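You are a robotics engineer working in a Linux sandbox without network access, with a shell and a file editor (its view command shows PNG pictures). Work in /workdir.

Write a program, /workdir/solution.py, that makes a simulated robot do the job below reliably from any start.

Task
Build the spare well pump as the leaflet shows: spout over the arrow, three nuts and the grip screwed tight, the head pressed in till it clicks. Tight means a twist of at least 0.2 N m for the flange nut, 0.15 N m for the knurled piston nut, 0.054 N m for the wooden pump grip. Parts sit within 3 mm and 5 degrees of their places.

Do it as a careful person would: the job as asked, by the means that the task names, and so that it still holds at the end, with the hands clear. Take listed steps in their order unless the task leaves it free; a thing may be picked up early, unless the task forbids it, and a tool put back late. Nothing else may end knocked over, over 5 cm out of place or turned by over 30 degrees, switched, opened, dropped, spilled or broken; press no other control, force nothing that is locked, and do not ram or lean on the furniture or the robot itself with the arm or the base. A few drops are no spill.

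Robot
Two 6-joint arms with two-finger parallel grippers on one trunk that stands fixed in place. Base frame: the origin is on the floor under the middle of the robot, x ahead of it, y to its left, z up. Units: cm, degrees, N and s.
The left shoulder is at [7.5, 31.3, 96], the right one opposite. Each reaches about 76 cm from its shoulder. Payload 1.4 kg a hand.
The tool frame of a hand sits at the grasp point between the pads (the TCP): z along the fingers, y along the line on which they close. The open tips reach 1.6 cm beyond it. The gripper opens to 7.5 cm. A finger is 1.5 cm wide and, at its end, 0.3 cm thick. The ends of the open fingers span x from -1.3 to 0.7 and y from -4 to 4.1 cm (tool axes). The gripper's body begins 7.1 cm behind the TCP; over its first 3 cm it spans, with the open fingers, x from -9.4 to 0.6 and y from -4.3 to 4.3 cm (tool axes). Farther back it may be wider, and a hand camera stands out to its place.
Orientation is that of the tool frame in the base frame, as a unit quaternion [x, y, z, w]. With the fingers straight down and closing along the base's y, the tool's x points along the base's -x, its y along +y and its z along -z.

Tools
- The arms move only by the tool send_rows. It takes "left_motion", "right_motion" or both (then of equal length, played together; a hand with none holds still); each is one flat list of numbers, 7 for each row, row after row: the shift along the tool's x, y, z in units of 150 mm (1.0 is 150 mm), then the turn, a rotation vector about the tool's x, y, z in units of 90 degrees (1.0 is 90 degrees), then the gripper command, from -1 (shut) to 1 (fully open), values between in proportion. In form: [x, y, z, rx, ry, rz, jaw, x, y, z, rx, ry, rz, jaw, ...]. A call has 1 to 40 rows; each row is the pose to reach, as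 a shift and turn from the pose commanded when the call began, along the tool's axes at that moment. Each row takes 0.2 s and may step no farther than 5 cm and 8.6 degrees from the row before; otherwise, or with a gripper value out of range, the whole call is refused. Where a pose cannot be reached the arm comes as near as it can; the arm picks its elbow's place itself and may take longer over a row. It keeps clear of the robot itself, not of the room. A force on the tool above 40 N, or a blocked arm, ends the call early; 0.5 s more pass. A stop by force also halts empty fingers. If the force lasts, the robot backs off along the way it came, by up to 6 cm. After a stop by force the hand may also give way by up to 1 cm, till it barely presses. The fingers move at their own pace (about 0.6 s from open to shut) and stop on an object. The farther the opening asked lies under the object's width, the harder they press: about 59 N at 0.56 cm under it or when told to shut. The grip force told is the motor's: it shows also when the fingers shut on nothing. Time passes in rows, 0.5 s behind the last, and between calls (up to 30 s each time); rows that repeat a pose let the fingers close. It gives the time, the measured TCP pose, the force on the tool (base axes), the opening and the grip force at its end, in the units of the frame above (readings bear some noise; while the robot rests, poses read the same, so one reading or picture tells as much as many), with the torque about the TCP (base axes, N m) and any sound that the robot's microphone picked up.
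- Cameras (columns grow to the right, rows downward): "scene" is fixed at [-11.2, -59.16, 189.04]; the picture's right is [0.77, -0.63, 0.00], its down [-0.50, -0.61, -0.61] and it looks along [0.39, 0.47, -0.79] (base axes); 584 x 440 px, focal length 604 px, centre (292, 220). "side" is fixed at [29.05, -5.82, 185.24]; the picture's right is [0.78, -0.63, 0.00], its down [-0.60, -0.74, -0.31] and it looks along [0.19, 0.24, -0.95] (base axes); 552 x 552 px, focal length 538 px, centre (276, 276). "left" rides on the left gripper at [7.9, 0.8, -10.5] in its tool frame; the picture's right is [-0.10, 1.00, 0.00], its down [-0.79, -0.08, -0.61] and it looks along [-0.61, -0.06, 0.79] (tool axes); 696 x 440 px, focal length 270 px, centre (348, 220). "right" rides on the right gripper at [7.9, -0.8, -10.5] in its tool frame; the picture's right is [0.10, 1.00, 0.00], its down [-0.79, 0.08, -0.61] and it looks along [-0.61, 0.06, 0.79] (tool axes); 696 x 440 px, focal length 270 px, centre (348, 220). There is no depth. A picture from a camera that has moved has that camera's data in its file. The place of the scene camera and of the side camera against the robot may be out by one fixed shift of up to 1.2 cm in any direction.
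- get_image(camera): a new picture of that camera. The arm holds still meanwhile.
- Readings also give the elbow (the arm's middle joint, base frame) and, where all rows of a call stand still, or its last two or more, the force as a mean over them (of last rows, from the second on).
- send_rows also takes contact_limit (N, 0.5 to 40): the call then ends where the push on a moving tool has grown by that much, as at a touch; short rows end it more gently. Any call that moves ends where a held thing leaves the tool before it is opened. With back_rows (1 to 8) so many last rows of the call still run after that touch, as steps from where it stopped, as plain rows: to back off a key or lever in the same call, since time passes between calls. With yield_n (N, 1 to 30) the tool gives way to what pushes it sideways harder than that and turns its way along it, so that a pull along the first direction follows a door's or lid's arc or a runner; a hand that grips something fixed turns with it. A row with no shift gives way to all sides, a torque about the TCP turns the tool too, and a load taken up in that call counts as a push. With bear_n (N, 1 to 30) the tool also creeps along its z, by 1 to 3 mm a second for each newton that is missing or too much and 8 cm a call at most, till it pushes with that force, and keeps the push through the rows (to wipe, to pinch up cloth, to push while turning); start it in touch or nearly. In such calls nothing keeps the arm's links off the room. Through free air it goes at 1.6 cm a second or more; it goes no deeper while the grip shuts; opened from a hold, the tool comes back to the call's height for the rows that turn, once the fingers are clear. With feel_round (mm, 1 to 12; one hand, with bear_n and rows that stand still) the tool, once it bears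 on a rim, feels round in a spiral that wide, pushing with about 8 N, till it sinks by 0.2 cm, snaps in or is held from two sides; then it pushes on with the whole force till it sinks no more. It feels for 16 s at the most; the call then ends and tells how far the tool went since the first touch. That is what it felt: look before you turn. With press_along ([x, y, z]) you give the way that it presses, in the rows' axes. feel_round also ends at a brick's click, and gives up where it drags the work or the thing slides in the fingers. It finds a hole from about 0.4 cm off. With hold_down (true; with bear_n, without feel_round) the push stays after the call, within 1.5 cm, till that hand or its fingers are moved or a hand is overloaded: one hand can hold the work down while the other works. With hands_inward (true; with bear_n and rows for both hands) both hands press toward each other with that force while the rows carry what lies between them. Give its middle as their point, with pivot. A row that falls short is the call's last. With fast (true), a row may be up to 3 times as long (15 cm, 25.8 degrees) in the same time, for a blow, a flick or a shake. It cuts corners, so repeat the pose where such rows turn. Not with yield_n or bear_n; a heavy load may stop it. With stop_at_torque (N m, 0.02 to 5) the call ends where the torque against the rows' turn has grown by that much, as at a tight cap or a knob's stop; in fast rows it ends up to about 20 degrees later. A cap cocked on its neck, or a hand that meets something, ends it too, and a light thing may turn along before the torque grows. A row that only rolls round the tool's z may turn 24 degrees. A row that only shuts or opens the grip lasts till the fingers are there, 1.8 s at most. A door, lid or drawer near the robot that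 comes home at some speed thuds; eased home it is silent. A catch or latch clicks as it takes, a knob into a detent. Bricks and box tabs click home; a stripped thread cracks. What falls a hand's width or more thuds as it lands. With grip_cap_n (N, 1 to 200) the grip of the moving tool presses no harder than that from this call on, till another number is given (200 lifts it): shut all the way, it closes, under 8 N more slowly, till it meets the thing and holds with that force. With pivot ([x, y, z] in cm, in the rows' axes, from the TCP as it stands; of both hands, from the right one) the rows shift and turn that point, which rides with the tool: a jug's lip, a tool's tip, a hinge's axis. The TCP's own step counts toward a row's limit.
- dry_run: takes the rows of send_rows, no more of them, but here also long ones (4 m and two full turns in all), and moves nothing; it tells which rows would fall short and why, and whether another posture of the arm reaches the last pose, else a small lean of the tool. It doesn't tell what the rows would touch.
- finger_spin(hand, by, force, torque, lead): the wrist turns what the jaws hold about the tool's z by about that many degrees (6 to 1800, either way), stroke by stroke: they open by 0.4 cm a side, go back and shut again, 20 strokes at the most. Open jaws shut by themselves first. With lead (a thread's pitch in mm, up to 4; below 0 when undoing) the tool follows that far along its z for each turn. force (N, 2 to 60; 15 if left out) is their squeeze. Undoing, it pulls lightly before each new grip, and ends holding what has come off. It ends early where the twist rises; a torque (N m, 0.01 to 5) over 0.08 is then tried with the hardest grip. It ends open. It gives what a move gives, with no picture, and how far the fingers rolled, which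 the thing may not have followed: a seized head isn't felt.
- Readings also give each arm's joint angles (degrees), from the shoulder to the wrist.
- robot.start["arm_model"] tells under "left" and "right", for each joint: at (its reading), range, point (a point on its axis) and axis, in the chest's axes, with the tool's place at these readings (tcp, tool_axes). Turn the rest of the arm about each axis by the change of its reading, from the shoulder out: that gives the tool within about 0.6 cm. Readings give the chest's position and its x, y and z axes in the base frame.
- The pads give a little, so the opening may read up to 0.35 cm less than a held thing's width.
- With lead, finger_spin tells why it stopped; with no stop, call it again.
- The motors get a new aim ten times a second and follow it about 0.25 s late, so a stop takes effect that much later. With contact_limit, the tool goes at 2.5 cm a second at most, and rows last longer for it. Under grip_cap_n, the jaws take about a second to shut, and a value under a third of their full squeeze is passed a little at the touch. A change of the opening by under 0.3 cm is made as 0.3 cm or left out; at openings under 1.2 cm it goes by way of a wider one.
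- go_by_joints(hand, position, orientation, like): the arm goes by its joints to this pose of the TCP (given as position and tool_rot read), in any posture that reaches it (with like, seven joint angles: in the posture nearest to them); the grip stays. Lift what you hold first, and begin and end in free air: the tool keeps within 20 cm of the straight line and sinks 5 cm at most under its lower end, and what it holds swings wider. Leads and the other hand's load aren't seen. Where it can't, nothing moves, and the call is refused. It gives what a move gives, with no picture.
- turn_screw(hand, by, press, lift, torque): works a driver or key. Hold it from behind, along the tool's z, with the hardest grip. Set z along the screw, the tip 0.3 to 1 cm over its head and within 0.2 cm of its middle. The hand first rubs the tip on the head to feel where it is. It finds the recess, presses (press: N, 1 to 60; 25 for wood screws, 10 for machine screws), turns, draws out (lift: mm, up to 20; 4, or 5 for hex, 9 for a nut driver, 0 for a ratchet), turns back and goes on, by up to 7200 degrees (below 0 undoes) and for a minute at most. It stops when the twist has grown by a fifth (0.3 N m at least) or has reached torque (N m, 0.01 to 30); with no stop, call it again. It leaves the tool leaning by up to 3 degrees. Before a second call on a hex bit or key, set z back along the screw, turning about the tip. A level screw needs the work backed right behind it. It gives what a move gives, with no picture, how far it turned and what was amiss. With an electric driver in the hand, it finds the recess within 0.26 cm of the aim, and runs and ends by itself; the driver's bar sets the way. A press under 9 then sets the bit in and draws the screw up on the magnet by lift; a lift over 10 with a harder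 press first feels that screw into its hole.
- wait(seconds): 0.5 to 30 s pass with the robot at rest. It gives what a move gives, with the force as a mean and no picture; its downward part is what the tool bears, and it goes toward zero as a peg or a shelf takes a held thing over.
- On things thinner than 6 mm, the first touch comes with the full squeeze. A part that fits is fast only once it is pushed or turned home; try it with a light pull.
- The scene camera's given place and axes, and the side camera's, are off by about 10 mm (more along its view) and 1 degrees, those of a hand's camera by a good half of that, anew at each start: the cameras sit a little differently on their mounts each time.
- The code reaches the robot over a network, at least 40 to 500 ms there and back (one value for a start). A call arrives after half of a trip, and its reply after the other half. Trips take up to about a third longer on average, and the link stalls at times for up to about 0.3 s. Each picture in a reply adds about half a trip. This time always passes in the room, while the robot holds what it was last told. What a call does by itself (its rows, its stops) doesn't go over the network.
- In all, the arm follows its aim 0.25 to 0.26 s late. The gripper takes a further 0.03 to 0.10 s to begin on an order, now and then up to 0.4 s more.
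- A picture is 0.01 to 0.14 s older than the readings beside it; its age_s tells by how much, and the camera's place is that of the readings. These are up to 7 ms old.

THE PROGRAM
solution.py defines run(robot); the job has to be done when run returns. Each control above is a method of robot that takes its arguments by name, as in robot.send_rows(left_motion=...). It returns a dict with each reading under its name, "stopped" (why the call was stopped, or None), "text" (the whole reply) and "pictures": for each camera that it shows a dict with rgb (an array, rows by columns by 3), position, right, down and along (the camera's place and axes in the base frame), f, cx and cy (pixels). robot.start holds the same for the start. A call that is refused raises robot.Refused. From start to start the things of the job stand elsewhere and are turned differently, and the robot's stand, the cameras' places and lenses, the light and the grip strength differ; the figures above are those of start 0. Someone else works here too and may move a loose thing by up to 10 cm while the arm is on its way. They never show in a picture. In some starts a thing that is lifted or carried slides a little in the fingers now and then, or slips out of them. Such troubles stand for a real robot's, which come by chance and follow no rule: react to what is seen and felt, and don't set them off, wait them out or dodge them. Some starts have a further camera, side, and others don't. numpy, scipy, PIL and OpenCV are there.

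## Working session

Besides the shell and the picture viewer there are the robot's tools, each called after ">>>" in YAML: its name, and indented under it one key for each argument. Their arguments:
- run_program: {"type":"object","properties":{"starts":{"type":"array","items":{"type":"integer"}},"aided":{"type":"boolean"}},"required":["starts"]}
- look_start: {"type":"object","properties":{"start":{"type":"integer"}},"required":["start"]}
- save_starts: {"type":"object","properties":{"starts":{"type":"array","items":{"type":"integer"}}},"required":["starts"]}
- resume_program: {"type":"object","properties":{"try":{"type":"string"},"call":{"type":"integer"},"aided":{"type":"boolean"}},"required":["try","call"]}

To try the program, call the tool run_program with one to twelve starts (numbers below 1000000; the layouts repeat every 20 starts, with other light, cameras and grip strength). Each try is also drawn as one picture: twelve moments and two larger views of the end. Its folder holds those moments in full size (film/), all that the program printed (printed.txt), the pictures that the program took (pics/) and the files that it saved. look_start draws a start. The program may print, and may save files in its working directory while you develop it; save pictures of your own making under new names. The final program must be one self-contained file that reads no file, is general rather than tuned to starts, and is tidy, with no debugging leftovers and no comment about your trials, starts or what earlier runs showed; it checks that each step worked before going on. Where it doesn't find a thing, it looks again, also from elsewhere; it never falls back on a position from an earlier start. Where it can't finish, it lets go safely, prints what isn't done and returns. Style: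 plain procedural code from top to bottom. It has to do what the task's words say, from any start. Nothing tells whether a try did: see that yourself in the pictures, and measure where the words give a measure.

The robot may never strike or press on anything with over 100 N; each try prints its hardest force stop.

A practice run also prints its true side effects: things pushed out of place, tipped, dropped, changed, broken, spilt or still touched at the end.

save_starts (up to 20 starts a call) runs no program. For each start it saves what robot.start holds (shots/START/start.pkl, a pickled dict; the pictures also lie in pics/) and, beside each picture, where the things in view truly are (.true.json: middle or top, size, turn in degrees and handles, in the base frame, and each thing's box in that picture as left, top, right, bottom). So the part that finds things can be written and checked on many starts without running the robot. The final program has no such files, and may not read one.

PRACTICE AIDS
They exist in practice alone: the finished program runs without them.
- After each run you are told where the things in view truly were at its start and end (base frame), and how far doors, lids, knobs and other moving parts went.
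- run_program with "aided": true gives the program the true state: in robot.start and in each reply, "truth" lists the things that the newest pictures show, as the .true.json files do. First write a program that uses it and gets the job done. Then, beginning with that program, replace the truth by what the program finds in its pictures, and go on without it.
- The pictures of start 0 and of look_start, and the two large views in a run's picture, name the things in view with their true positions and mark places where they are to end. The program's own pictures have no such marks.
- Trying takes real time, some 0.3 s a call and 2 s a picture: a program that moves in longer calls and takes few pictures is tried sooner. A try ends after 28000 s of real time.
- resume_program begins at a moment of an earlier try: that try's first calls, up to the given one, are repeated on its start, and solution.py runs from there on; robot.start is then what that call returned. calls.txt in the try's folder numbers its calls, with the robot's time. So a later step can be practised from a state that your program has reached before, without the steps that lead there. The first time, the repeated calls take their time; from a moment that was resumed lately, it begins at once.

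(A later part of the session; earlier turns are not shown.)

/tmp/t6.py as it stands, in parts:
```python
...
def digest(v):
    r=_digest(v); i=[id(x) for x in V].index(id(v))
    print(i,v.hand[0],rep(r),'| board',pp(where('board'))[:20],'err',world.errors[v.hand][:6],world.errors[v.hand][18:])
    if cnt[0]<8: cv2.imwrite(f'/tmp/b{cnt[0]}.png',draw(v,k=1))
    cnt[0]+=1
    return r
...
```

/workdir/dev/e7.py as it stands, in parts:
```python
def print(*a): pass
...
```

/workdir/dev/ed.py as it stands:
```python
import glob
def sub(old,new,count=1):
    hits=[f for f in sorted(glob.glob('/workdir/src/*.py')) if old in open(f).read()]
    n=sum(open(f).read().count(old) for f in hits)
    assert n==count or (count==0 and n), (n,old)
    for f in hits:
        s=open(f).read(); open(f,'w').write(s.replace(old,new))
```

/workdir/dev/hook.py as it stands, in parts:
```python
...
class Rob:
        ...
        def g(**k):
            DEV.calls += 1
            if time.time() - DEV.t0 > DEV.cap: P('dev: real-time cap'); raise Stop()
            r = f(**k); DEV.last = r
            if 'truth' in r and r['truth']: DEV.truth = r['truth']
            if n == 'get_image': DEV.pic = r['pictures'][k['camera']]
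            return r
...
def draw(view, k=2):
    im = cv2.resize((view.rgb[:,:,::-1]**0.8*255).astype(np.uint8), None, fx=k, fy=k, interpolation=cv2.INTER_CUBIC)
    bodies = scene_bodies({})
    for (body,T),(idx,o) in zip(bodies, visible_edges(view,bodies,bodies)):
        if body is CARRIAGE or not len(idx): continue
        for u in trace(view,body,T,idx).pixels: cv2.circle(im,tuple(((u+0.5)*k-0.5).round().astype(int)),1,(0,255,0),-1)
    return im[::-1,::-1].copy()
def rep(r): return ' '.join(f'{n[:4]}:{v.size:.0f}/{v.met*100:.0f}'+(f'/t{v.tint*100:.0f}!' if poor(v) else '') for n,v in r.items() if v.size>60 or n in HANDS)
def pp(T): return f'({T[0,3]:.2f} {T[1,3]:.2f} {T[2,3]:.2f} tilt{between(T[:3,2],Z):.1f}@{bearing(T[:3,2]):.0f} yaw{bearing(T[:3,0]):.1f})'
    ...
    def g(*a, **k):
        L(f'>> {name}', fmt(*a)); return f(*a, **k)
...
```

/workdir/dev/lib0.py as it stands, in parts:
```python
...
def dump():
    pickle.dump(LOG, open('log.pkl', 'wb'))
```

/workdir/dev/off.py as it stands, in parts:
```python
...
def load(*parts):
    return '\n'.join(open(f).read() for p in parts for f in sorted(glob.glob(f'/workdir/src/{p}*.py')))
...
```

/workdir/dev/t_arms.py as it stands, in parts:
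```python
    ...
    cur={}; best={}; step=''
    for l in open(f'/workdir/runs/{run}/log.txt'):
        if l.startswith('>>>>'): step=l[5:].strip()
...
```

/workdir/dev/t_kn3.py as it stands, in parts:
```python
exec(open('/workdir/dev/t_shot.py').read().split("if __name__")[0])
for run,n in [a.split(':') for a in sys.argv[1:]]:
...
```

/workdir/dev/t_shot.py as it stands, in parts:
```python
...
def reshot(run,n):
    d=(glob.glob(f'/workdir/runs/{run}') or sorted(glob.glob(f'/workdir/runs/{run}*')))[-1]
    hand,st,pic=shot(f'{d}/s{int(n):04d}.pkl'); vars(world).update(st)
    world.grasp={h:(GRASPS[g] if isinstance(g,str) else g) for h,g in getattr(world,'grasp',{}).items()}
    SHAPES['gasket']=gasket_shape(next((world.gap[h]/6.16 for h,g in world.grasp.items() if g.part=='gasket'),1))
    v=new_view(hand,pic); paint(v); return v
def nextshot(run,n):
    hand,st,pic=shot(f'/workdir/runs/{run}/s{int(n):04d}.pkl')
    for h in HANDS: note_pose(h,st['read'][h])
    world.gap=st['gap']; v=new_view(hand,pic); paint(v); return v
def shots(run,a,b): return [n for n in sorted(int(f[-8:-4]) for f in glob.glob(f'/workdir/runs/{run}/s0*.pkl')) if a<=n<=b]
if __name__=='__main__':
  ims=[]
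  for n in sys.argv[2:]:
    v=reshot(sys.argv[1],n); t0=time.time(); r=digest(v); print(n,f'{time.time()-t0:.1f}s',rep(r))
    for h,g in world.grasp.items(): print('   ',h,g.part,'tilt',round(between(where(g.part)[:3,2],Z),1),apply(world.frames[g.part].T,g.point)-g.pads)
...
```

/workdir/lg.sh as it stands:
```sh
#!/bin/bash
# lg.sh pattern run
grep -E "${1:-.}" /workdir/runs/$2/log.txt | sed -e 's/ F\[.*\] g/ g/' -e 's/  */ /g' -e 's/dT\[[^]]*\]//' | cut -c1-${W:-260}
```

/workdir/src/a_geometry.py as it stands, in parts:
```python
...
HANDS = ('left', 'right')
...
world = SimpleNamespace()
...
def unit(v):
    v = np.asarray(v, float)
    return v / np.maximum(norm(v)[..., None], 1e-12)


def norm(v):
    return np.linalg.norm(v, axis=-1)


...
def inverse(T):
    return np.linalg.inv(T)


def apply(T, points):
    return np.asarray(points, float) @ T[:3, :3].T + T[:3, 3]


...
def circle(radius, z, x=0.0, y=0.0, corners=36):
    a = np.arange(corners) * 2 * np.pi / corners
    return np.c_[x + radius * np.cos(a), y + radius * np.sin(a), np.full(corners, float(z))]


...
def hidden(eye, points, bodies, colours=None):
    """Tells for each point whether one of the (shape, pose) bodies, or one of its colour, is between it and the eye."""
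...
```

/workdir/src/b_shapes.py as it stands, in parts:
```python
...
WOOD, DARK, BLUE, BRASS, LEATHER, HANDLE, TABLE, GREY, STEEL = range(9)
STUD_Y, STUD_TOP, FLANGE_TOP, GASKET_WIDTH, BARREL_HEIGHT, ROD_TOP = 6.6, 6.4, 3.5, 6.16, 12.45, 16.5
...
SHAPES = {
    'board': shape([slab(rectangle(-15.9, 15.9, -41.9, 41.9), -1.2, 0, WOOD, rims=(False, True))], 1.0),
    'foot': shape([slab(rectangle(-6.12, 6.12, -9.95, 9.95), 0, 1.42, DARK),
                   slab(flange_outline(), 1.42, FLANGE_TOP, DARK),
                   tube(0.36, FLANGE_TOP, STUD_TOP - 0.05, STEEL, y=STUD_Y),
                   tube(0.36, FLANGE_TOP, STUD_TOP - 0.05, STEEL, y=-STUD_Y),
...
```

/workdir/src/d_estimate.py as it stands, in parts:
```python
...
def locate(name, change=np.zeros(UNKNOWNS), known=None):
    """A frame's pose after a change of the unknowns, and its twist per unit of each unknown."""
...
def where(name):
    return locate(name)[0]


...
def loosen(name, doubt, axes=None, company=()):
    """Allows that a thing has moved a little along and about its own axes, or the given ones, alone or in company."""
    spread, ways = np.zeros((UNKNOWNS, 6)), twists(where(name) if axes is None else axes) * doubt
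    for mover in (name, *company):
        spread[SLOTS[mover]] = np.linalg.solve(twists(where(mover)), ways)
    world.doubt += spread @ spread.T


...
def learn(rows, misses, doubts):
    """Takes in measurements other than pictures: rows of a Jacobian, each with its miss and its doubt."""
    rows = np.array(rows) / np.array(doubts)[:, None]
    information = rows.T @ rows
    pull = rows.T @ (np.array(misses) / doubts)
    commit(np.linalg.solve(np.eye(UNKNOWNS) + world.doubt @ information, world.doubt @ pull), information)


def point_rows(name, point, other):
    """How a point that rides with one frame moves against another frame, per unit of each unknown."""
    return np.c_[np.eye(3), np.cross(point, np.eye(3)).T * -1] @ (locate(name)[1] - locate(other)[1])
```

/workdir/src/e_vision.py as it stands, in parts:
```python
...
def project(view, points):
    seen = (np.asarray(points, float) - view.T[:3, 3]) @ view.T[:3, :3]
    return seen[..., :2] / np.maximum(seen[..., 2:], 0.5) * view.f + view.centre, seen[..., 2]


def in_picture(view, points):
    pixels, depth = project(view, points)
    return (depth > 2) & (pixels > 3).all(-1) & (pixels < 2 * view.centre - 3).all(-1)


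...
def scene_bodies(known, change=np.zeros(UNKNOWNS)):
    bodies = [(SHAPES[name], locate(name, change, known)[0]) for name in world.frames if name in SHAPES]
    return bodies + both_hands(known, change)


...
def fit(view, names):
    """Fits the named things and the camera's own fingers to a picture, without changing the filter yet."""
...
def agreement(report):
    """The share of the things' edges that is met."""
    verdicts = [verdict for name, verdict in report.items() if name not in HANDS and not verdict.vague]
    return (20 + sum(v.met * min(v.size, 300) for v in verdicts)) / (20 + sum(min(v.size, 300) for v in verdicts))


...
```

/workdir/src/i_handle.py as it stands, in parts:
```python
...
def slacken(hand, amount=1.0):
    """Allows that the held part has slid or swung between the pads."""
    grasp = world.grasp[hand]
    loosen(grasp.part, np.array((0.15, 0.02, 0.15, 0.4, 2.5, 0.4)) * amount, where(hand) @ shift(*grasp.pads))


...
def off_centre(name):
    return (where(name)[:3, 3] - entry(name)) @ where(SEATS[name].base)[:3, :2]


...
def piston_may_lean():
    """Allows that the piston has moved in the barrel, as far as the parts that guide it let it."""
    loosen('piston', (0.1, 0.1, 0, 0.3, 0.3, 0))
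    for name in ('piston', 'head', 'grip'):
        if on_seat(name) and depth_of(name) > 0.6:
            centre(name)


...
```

```bash
cd /workdir/dev; cat > /tmp/e4.py <<'EOF'
from ed import sub
sub('''def nudged(view, names, suspects):
''','''def rod_lines(view, change):
    """Straight lines beside the fitted rod, as offsets at two points on it, and how well two edges flank each."""
    known = {}
    T, eye = locate('piston', change, known)[0], view.T[:3, 3]
    points = apply(T, np.outer(np.arange(4.5, ROD_TOP - 0.3, 0.1), Z))
    across = unit(np.cross(T[:3, 2], points[0] - eye))
    bodies = [(body, P) for body, P in scene_bodies(known, change) if body is not SHAPES['piston']]
    for side in (-0.7, 0, 0.7):
        points = points[in_picture(view, points + side * across)]
        points = points[~hidden(eye, points + side * across, bodies)]
    if len(points) < 20 or norm(points - eye).mean() > 32:
        return None
    pixel = 0.39 / round(0.39 * view.f / project(view, points)[1].mean())
    steps, half = np.arange(-int(1.7 / pixel), int(1.7 / pixel) + 1), round(0.39 / pixel)
    pixels = project(view, points[:, None] + pixel * steps[:, None] * across)[0].astype(np.float32)
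    tones = cv2.blur(cv2.remap(view.tone, pixels, None, cv2.INTER_LINEAR, borderMode=cv2.BORDER_REPLICATE), (1, 5))
    rise = norm(tones[:, 2:] - tones[:, :-2])
    rise = (rise - 0.5 * np.minimum(np.roll(rise, 2, 1), np.roll(rise, -2, 1))).clip(0.005, 0.09)
    rise = np.maximum(rise, np.roll(rise, 1, 1))
    pairs = np.sqrt(rise * np.roll(rise, 1 - 2 * half, 1))
    most, share = int(1.2 / pixel), norm(points - points[0]) / norm(points[-1] - points[0])
    lines = np.array([(a, b) for a, b in product(range(-most, most + 1), repeat=2)
                      if abs(a - b) * pixel < 0.02 + 0.09 * norm(points[-1] - points[0])])
    columns = np.rint(lines[:, :1] + share * (lines[:, 1:] - lines[:, :1])).astype(int) + steps[-1] - half
    return points[[0, -1]], across, lines * pixel, pairs[np.arange(len(points)), columns].mean(1)


def find_rod(view, change):
    """Moves the piston to where both edges of its rod show, if the fit has caught a gleam or one edge alone."""
    found = 'piston' in world.frames and world.frames['piston'].parent not in HANDS and rod_lines(view, change)
    if not found:
        return False
    ends, across, lines, scores = found
    best = (scores * (1 - 0.25 * np.abs(lines).mean(1))).argmax()
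    if scores[best] < 1.25 * scores[np.abs(lines).max(1) < 0.16].max() + 0.004:
        return False
    rows = np.array([across @ point_rows('piston', end, view.hand + ' lens') for end in ends])
    loosen('piston', (0.3, 0.3, 0, 1.5, 1.5, 0))
    learn(rows, lines[best] + rows @ change, (0.05, 0.05))
    return True


def nudged(view, names, suspects):
''')
sub("""    if agreement(report) < 0.8:
        doubt = world.doubt.copy()
""","""    if find_rod(view, change):
        change, information, report = fit(view, names)
    if agreement(report) < 0.8:
        doubt = world.doubt.copy()
""")
EOF
PYTHONPATH=. python /tmp/e4.py; cat > /tmp/t8.py <<'EOF'
exec(open('/workdir/dev/t_shot.py').read().split("if __name__")[0])
out=[]
for run in sys.argv[2:]:
    log=open(f'/workdir/runs/{run}/log.txt').read()
    import re
    ns=[int(m.group(1)) for m in re.finditer(r'^#(\d+) look .*pist:(\d+)/',log,re.M) if int(m.group(2))>60]
    for n in ns[::int(os.environ.get('K',3))]:
        try: v=reshot(run,n)
        except Exception as e: continue
        if world.frames['piston'].parent in HANDS: continue
        if norm(apply(where('piston'),(0,0,12))-v.T[:3,3])>32: continue
        names=[x for x in world.frames if x in SHAPES and x not in world.covered]
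        ch,_,r=fit(v,names); f=rod_lines(v,ch)
        if not f: continue
        ends,across,lines,sc=f; b=(sc*(1-0.25*np.abs(lines).mean(1))).argmax(); own=sc[np.abs(lines).max(1)<0.16].max()
        far=np.abs(lines-lines[b]).max(1)>0.3
        P=project(v,ends)[0]; Q=project(v,ends+lines[b][:,None]*across)[0]
        c=P.mean(0).round().astype(int); im=np.pad((v.rgb[:,:,::-1]**0.8*255).astype(np.uint8),((100,100),(100,100),(0,0)))
        im=cv2.resize(im[c[1]+100-70:c[1]+100+70,c[0]+100-35:c[0]+100+35],None,fx=3,fy=3,interpolation=cv2.INTER_CUBIC)
        for pts,col in ((P,(0,255,0)),(Q,(0,0,255))):
            for t in np.linspace(0,1,9): cv2.circle(im,tuple((((pts[0]+t*(pts[1]-pts[0]))-c+(35,70)+0.5)*3).round().astype(int)),2,col,-1)
        im=im[::-1,::-1].copy(); cv2.putText(im,f'{run[-3:]}:{n}',(0,15),0,0.55,(0,0,255),2); cv2.putText(im,f'{own*1000:.0f} {sc[b]*1000:.0f} {sc[far].max()*1000:.0f}',(0,35),0,0.55,(255,0,255),2)
        out.append((run,n,v.hand,own,sc[b],sc[far].max(),lines[b],norm(ends[1]-ends[0]),im))
pickle.dump(out,open(sys.argv[1],'wb'))
EOF
(OMP_NUM_THREADS=1 K=3 timeout 500 python /tmp/t8.py /tmp/r1.pkl 057_start107 054_start103 057_start104 &  OMP_NUM_THREADS=1 K=3 timeout 500 python /tmp/t8.py /tmp/r2.pkl 054_start106 053_start15 053_start2 056_start119 057_start108; wait); cat > /tmp/t9.py <<'EOF'
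import pickle,numpy as np,cv2,sys
o=sum((pickle.load(open(f,'rb')) for f in sys.argv[1:]),[])
print(len(o))
fl=[x for x in o if x[4]>1.25*x[3]+0.004]; near=[x for x in o if x[4]<=1.25*x[3]+0.004 and np.abs(x[6]).max()>0.2]
print('flag',len(fl),'near',len(near))
import collections; print(collections.Counter(x[0] for x in o),collections.Counter(x[0] for x in fl))
print('own pct',np.percentile([x[3] for x in o],[5,25,50,75]),'second/best',np.percentile([x[5]/x[4] for x in o],[25,50,75,95]))
f1=[x for x in fl if '107' in x[0]]; f2=[x for x in fl if '107' not in x[0]]
sel=(f1[::max(1,len(f1)//9)][:9]+f2[:9]+near[:9])[:27]; ims=[x[8] for x in sel]; ims+=[0*ims[0]]*(-len(ims)%9)
cv2.imwrite('/workdir/v/a.png',np.vstack([np.hstack(ims[i:i+9]) for i in range(0,len(ims),9)]))
EOF
python /tmp/t9.py /tmp/r1.pkl /tmp/r2.pkl
```

```text
157
flag 22 near 3
Counter({'057_start107': 50, '054_start106': 32, '053_start2': 26, '054_start103': 21, '053_start15': 18, '056_start119': 5, '057_start108': 3, '057_start104': 2}) Counter({'057_start107': 20, '053_start2': 1, '056_start119': 1})
own pct [0.03864787 0.07839101 0.082866   0.08635828] second/best [0.73316348 0.81386304 0.88486373 0.98205804]
```

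View /workdir/v/a.png

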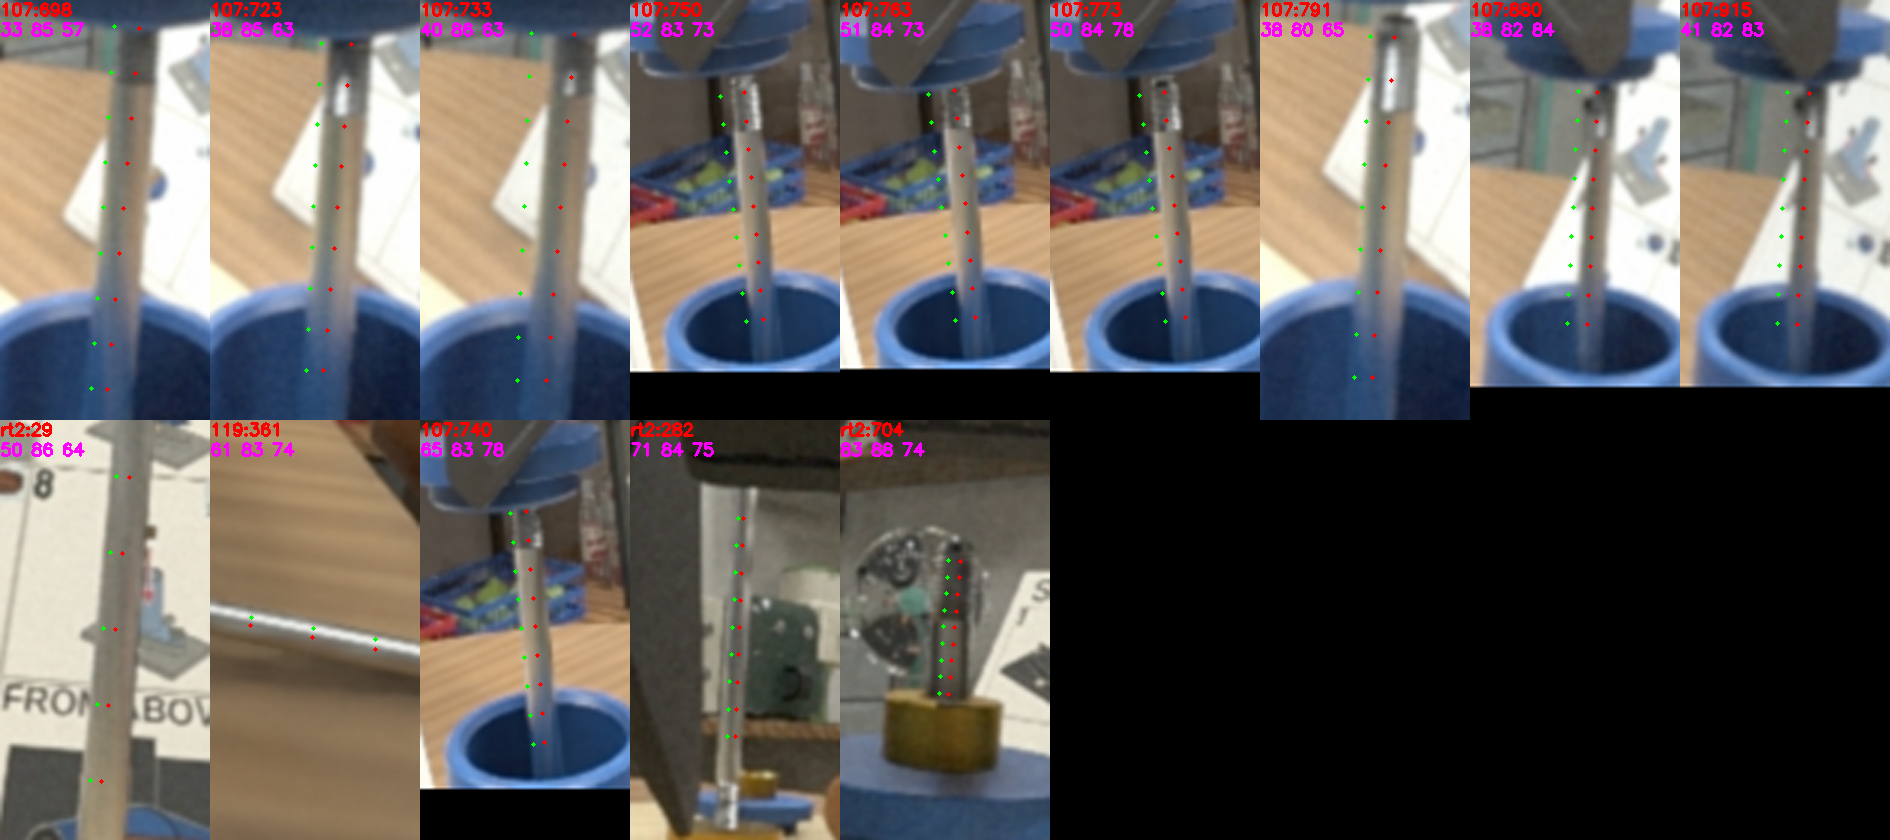

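```bash
cd /workdir/dev; cat > /tmp/e5.py <<'EOF'
from ed import sub
sub(".clip(0.005, 0.09)",".clip(0.005, 0.16)")
sub("""    best = (scores * (1 - 0.25 * np.abs(lines).mean(1))).argmax()
    if scores[best] < 1.25 * scores[np.abs(lines).max(1) < 0.16].max() + 0.004:
""","""    scores *= 1 - 0.2 * np.abs(lines).mean(1)
    best = scores.argmax()
    if scores[best] < 1.08 * scores[np.abs(lines).max(1) < 0.16].max() + 0.003:
""")
sub("""        floor = 0.3 if spread < 2.5 else 0.03
""","""        fits[edge.colour == GREY] = 0.7
        floor = 0.3 if spread < 2.5 else 0.03
""")
EOF
PYTHONPATH=. python /tmp/e5.py; sed -i 's/ends,across,lines,sc=f; b=(sc\*(1-0.25\*np.abs(lines).mean(1))).argmax()/ends,across,lines,sc=f; sc=sc*(1-0.2*np.abs(lines).mean(1)); b=sc.argmax()/' /tmp/t8.py; sed -i 's/1.25\*x\[3\]+0.004/1.08*x[3]+0.003/g; s/f1\[::max(1,len(f1)\/\/9)\]\[:9\]+f2\[:9\]/f1[::max(1,len(f1)\/\/5)][:5]+f2[:15]/' /tmp/t9.py
(OMP_NUM_THREADS=1 K=2 timeout 500 python /tmp/t8.py /tmp/r1.pkl 057_start107 054_start103 057_start104 054_start119 052_start0 052_start6 053_start0 &  OMP_NUM_THREADS=1 K=2 timeout 500 python /tmp/t8.py /tmp/r2.pkl 054_start106 053_start15 053_start2 056_start119 057_start108 051_start13 051_start1 051_start9; wait); python /tmp/t9.py /tmp/r1.pkl /tmp/r2.pkl
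```

```text
313
flag 45 near 5
Counter({'057_start107': 74, '054_start106': 47, '053_start2': 39, '051_start1': 35, '054_start103': 32, '053_start15': 28, '051_start9': 27, '056_start119': 7, '052_start6': 6, '057_start108': 5, '051_start13': 4, '057_start104': 3, '052_start0': 3, '053_start0': 2, '054_start119': 1}) Counter({'057_start107': 31, '051_start1': 3, '052_start6': 2, '057_start108': 2, '051_start9': 2, '054_start119': 1, '052_start0': 1, '053_start15': 1, '053_start2': 1, '056_start119': 1})
own pct [0.04372084 0.10768232 0.12499353 0.13628586] second/best [0.60777625 0.69040841 0.78306874 0.91821487]
```

View /workdir/v/a.png

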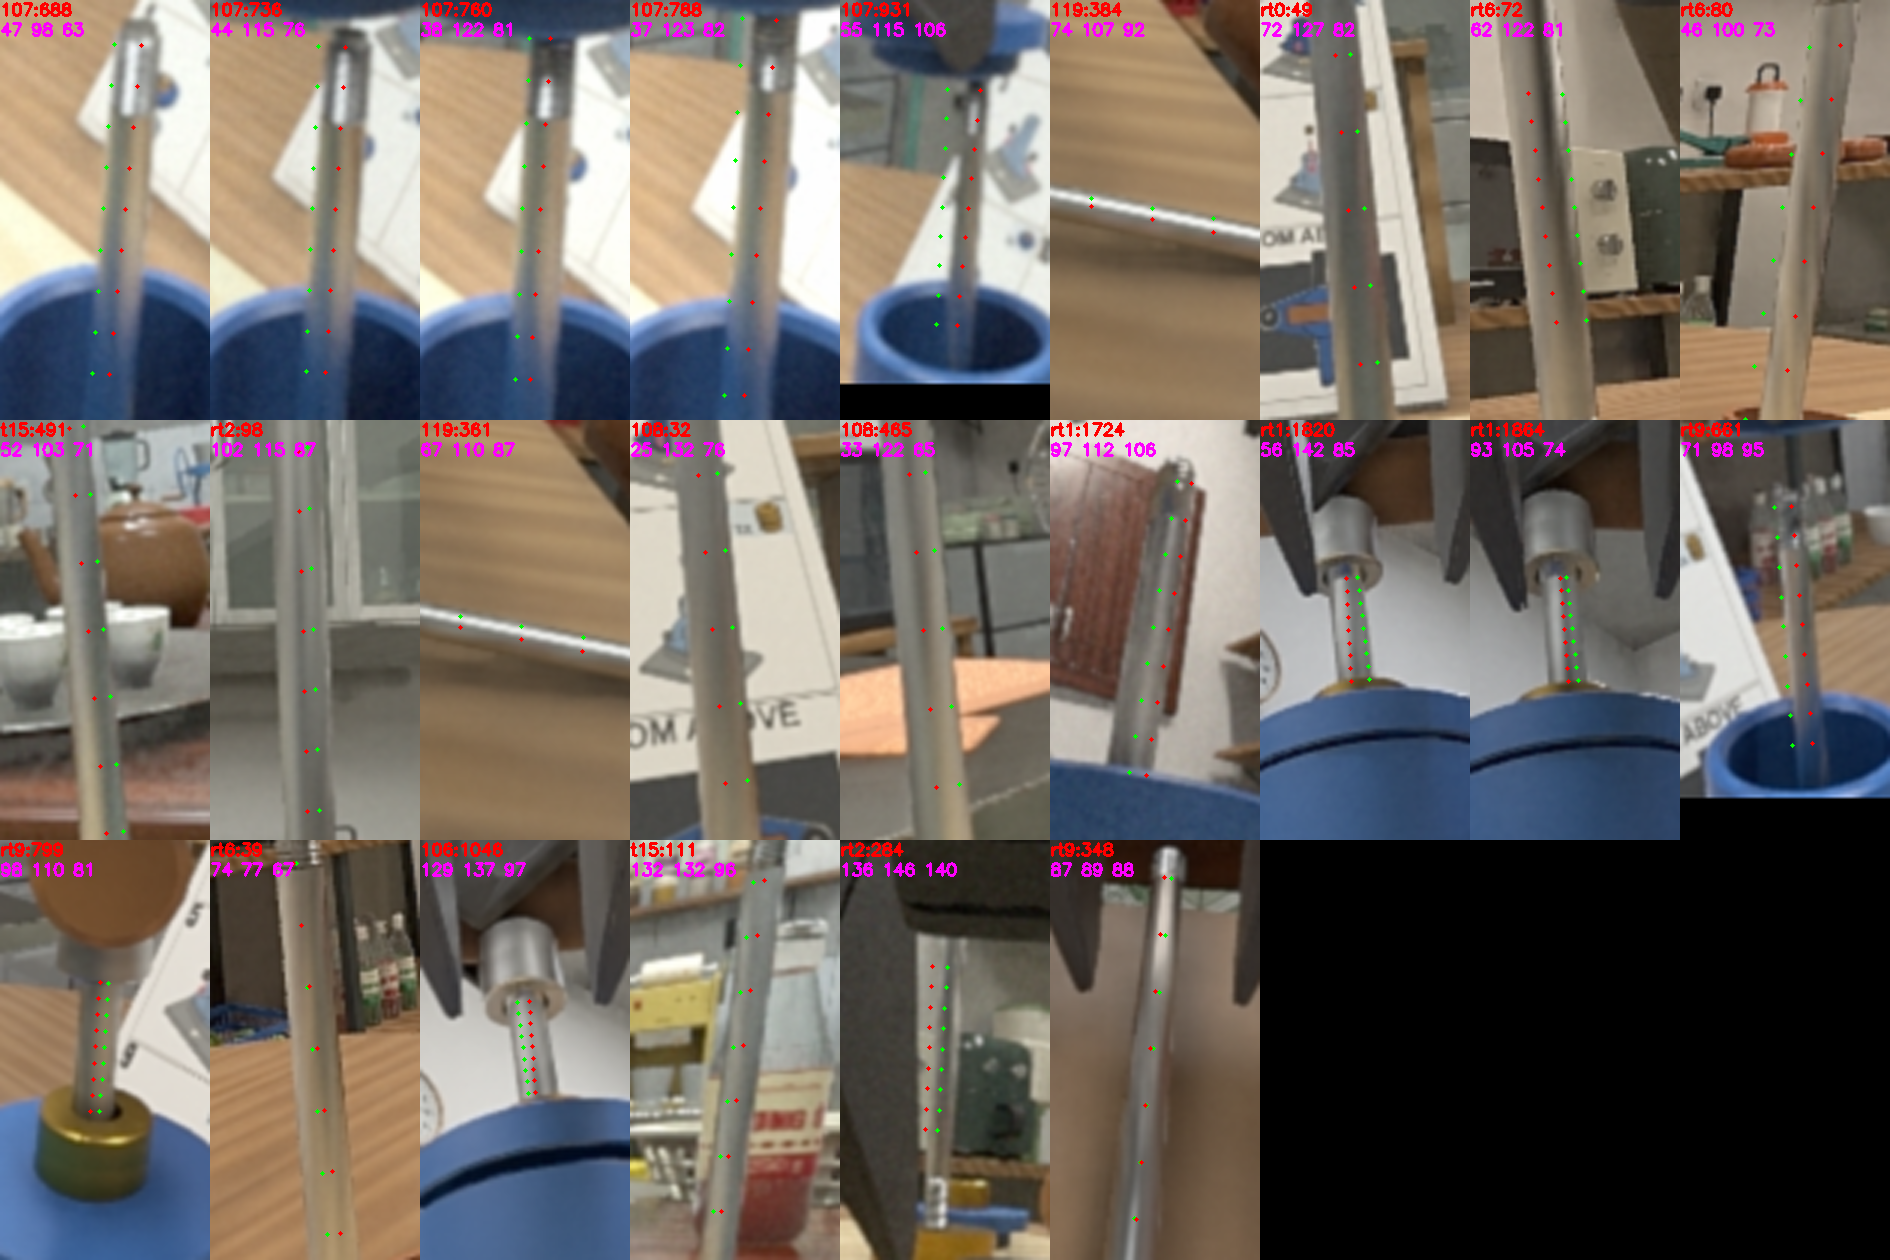

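```bash
cd /workdir/dev; PYTHONPATH=. python - <<'EOF'
from ed import sub
sub("scores *= 1 - 0.2 * np.abs(lines).mean(1)","scores *= 1 - 0.35 * np.abs(lines).mean(1)")
EOF
cat > /tmp/t10.py <<'EOF'
exec(open('/workdir/dev/t_shot.py').read().split("if __name__")[0])
run=sys.argv[1]; ns=shots(run,int(sys.argv[2]),int(sys.argv[3])); ims=[]
_fr=find_rod
def find_rod(v,c):
    r=_fr(v,c)
    if r: print('   rod moved')
    return r
for i,n in enumerate(ns):
    v=reshot(run,n) if i==0 else nextshot(run,n)
    if i%2==0:
        for h in world.grasp: slacken(h)
        piston_may_lean()
    t0=time.time(); r=digest(v); print(n,f'{time.time()-t0:.1f}s',rep(r),'piston',pp(inverse(where('barrel'))@where('piston')),[ (g.part,off_centre(g.part)) for g in world.grasp.values()])
    ims.append(draw(v)[300:850,450:950])
cv2.imwrite('/workdir/v/a.png',np.hstack(ims[:2]+ims[-2:]))
EOF
OMP_NUM_THREADS=1 python /tmp/t10.py 057_start107 687 712; W=200 ../lg.sh "." 057_start107 | awk '/#65[0-9] /,/#671 /' | grep "look\|seat\|reach\|>>" | cut -c1-200
```

```text
687 0.1s board:60/1.00/0.79 head:159/0.97/0.95 barrel:229/0.81/0.96 piston:166/0.98/1.00 left:232/0.96/0.62 piston (0.03 -0.01 2.19 tilt0.3@-116 yaw136.2) [('head', array([0.14, 0.31]))]
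   rod moved
688 0.2s board:434/1.00/0.96 head:596/0.96/0.82 barrel:379/0.83/0.98 piston:250/0.99/1.00 right:268/0.98/0.75 piston (0.10 -0.03 2.21 tilt0.5@169 yaw136.2) [('head', array([-0.32,  0.33]))]
694 0.1s board:56/1.00/0.94 head:147/0.92/0.93 barrel:228/0.86/0.98 piston:143/0.98/1.00 left:226/0.89/0.66 piston (0.03 -0.06 2.20 tilt0.5@164 yaw136.2) [('head', array([-0.48, -0.  ]))]
695 0.1s board:433/1.00/0.97 head:579/0.95/0.85 barrel:598/0.90/0.89 piston:216/0.98/1.00 right:268/1.00/0.79 piston (0.01 -0.05 2.20 tilt0.3@-179 yaw136.2) [('head', array([-0.45, -0.  ]))]
   rod moved
697 0.2s board:60/1.00/0.95 head:143/0.90/0.95 barrel:234/0.82/0.98 piston:147/0.99/1.00 left:213/0.93/0.73 piston (0.01 -0.21 2.20 tilt1.7@-118 yaw136.2) [('head', array([-0.09,  0.12]))]
698 0.2s board:363/1.00/0.92 head:613/0.87/0.73 barrel:598/0.84/0.90 piston:216/0.98/1.00 right:268/1.00/0.57 piston (-0.18 -0.04 2.21 tilt1.7@-124 yaw136.2) [('head', array([-0.38,  0.1 ]))]
701 0.1s board:56/1.00/0.82 head:143/0.88/0.90 barrel:217/0.89/0.98 piston:139/0.98/1.00 left:239/0.92/0.69 piston (-0.13 -0.04 2.21 tilt2.1@-127 yaw136.2) [('head', array([-0.38,  0.11]))]
702 0.1s board:384/1.00/0.87 head:640/0.84/0.70 barrel:577/0.84/0.90 piston:224/0.99/1.00 right:268/0.98/0.57 piston (-0.16 -0.01 2.21 tilt2.2@-125 yaw136.2) [('head', array([-0.37,  0.11]))]
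   rod moved
704 0.2s board:56/1.00/0.94 head:158/0.89/0.90 barrel:221/0.88/0.98 piston:163/0.98/1.00 left:229/0.96/0.64 piston (0.07 -0.09 2.21 tilt1.7@-42 yaw136.2) [('head', array([ 0.19, -0.01]))]
   rod moved
705 0.2s board:484/1.00/0.97 head:636/0.96/0.80 barrel:591/0.89/0.90 piston:230/0.99/1.00 nut1:20/1.00/0.93 right:268/0.96/0.82 piston (-0.04 -0.02 2.21 tilt1.1@-127 yaw136.2) [('head', array([-0.41, -0.39]))]
708 0.1s board:56/1.00/0.94 head:173/0.93/0.89 barrel:220/0.87/0.98 piston:136/0.98/1.00 left:227/0.94/0.64 piston (-0.02 -0.01 2.22 tilt0.2@-73 yaw136.2) [('head', array([-0.46, -0.01]))]
709 0.1s board:453/1.00/0.94 head:608/0.96/0.88 barrel:600/0.95/0.91 piston:208/0.99/1.00 nut1:21/1.00/0.69 right:268/0.96/0.93 piston (-0.02 -0.00 2.22 tilt0.2@-62 yaw136.2) [('head', array([-0.42,  0.  ]))]
711 0.1s board:56/1.00/0.93 head:175/0.94/0.91 barrel:216/0.86/0.98 piston:133/0.97/1.00 left:227/0.94/0.66 piston (-0.03 -0.02 2.22 tilt0.2@-44 yaw136.2) [('head', array([-0.46,  0.02]))]
712 0.1s board:444/1.00/0.95 head:628/0.98/0.82 barrel:597/0.85/0.86 piston:209/0.99/1.00 nut1:15/1.00/0.78 right:268/0.98/0.77 piston (-0.01 -0.03 2.22 tilt0.2@-46 yaw136.2) [('head', array([-0.43,  0.03]))]
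#650 look r  pist:385/98 righ:224/22/t74! | piston d[ 0. -0. 0.] off[-0.07 0.13 0.19] tilt0.8
#656 look l  boar:178/100 head:169/94 barr:302/69 knur:72/98 pist:380/86 seal:139/98 left:239/97 | piston d[-0.02 -0.02 -0.02] off[-0.04 0.05 0.29] tilt0.3
#657 look r  pist:407/100 righ:224/23/t72! | piston d[ 0. -0. 0.] off[-0.04 0.05 0.29] tilt0.3
>> sinks right piston 0.7
#659 look l  boar:178/100 head:169/95 barr:302/71 knur:71/96 pist:321/100 seal:141/95 left:229/97 | piston d[-0.01 -0. 0.06] off[-0.15 -0.01 -0.61] tilt0.3
#660 look r  pist:408/99 righ:224/23/t70! | piston d[ 0.02 -0.01 0. ] off[-0.13 -0.01 -0.61] tilt0.2
>> sinks right piston 2.1
#662 look l  boar:178/100 head:169/95 barr:295/75 knur:77/93 pist:249/100 seal:87/93 left:215/91 | piston d[ 0.01 0.02 -0.06] off[-0.04 0.06 -2. ] tilt0.2
#663 look r  pist:405/99 righ:224/21/t74! | piston d[ 0. -0. 0.] off[-0.04 0.06 -2. ] tilt0.2
#665 look l  boar:178/100 head:166/94 barr:392/73 pist:113/99 left:61/89 | piston d[-0.03 -0.05 -0. ] off[-0.01 0.01 -9.92] tilt0.1
#666 look r  barr:472/68 pist:200/99 righ:218/21/t74! | piston d[-0.06 0.01 -0.03] off[-0.07 0.01 -9.95] tilt0.3
>> seat piston 10.20
#669 look l  boar:178/100 head:167/94 barr:390/68 pist:166/99 left:81/94 |
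#670 look r  barr:335/86 pist:252/99 righ:127/38/t91! |
>> expect piston 166/0.99/1.00 252/0.99/1.00
>>>> press the head in
>> reach right head (55.30 -17.22 75.25 h29.9 p44.9 r-0.4)
>> park left
```

View /workdir/v/a.png

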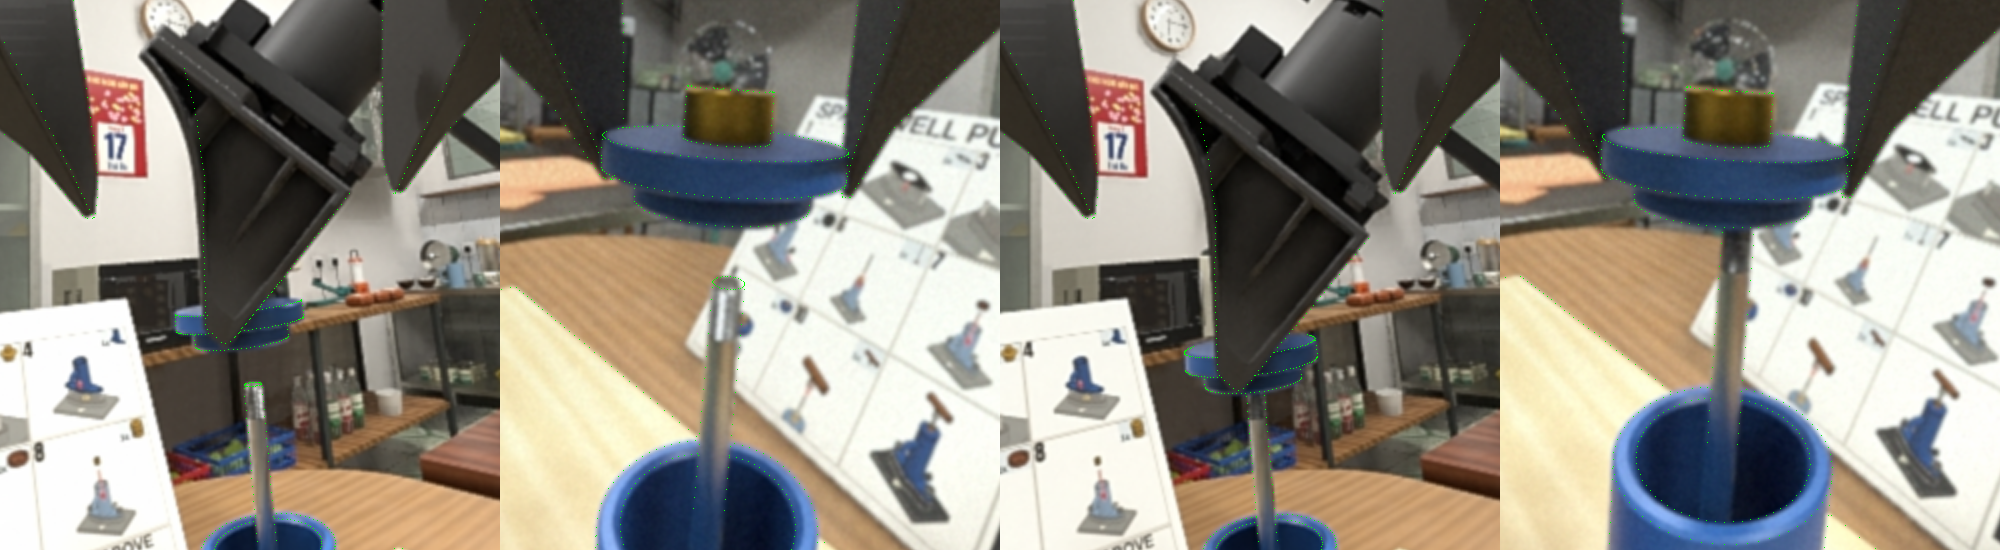

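```bash
cd /workdir; grep "look r" runs/057_start107/log.txt | sed -E 's/^(#[0-9]+) look r dT\[([^]]*)\].*(righ:[^ ]*).*/\1 \3/' | awk -F'[#/ ]' '$2>530 && $2<680' | tr '\n' ' '; python dev/mont.py 057_start107 650 657 666 670 -c 350 0 1050 880 -s 0.7 -n 4
```

```text
#533 righ:299/98 #537 righ:128/62 #539 righ:128/58 #546 righ:212/20/t45! #574 righ:222/18/t40! #586 righ:128/3/t69! #589 righ:208/93 #603 righ:233/92 #614 righ:233/99 #625 righ:218/91 #629 righ:127/19/t91! #631 righ:127/31/t89! #639 righ:213/23/t64! #650 righ:224/22/t74! #657 righ:224/23/t72! #660 righ:224/23/t70! #663 righ:224/21/t74! #666 righ:218/21/t74! #670 righ:127/38/t91! #674 righ:299/98 #676 righ:299/100 
```

View /workdir/v/a.png

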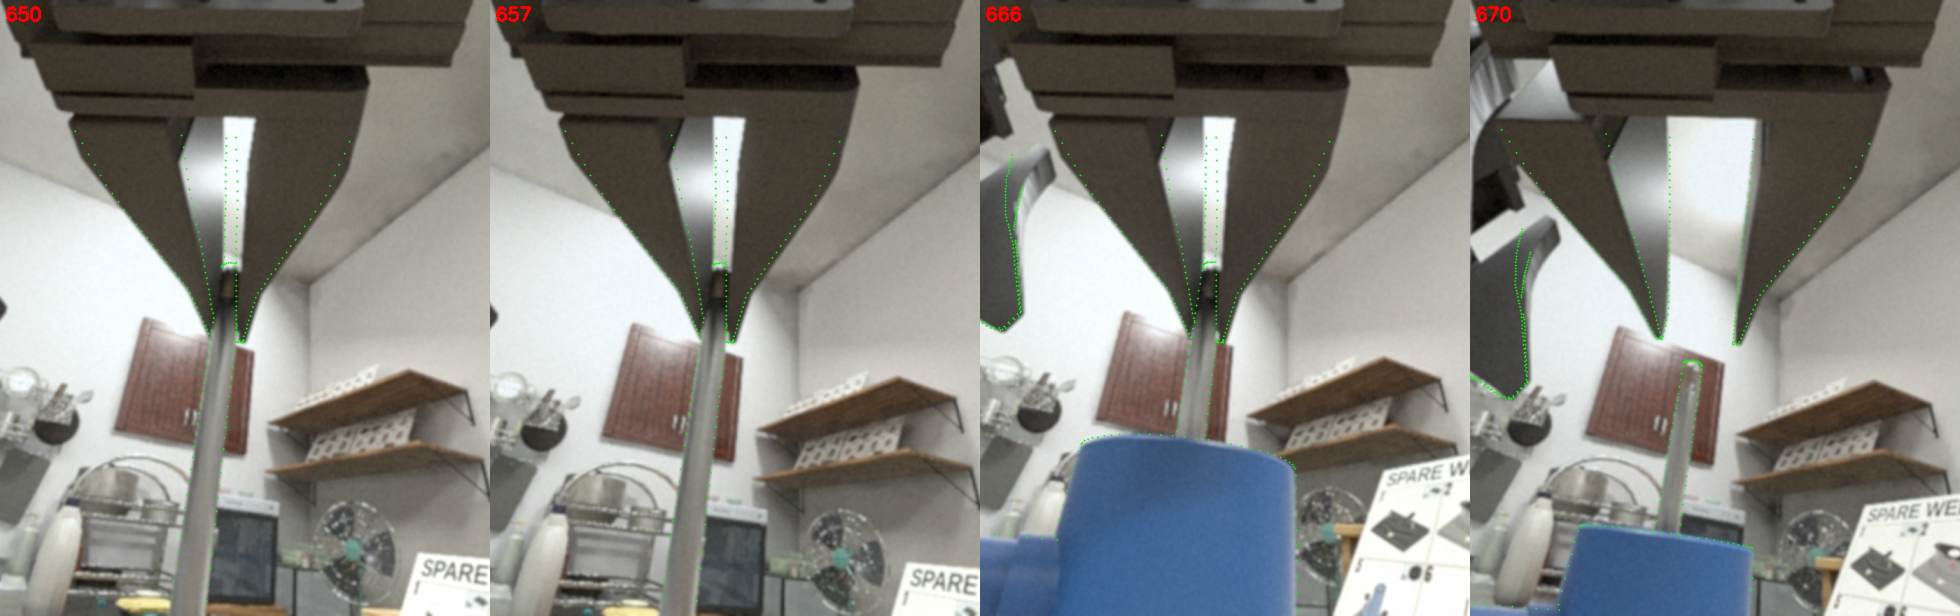

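```bash
cd /workdir; ls; ls src dev; wc -l src/*; cat mk.sh; cat dev/x7.py
```

```text
__pycache__
dev
lg.sh
mk.sh
pics
runs
shots
solution.py
src
start0
v
dev:
armerr.py
armerr2.py
boot.pkl
boot.py
colours.npy
colours.py
dims.pkl
dims.py
e1.py
e2.py
e3.py
e4.py
e5.py
e6.py
e7.py
ed.py
en.py
fitcol.py
fitdims.py
fitfinger.py
geo.py
hook.py
kin.py
lay.py
lens.pkl
lib0.py
mall.sh
mock.py
mont.py
off.py
sfm.py
t_arms.py
t_body.py
t_cls.py
t_edge.py
t_ent.py
t_err.py
t_f12.py
t_find.py
t_it.py
t_k.py
t_kn.py
t_kn2.py
t_kn3.py
t_lens.py
t_m1.py
t_m2.py
t_mv.py
t_pal.py
t_q.py
t_res.py
t_s2.py
t_seq.py
t_shot.py
t_stiff.py
t_stroke.py
t_w.py
t_z.py
tw.py
x1.py
x2.py
x3.py
x4.py
x5.py
x6.py
x7.py
x8.py

src:
a_geometry.py
b_shapes.py
c_arm.py
d_estimate.py
e_vision.py
f_find.py
g_plan.py
h_move.py
i_handle.py
j_screw.py
k_foot.py
l_steps.py
m_run.py
   185 src/a_geometry.py
    78 src/b_shapes.py
    66 src/c_arm.py
   131 src/d_estimate.py
   278 src/e_vision.py
   229 src/f_find.py
   107 src/g_plan.py
   172 src/h_move.py
   524 src/i_handle.py
   138 src/j_screw.py
   132 src/k_foot.py
   228 src/l_steps.py
   177 src/m_run.py
  2445 total
#!/bin/bash
cd /workdir; cat src/[a-z]*.py dev/hook.py dev/$1.py > solution.py; python -m py_compile solution.py
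def run(robot):
    DEV.fails=2; full(robot)
```

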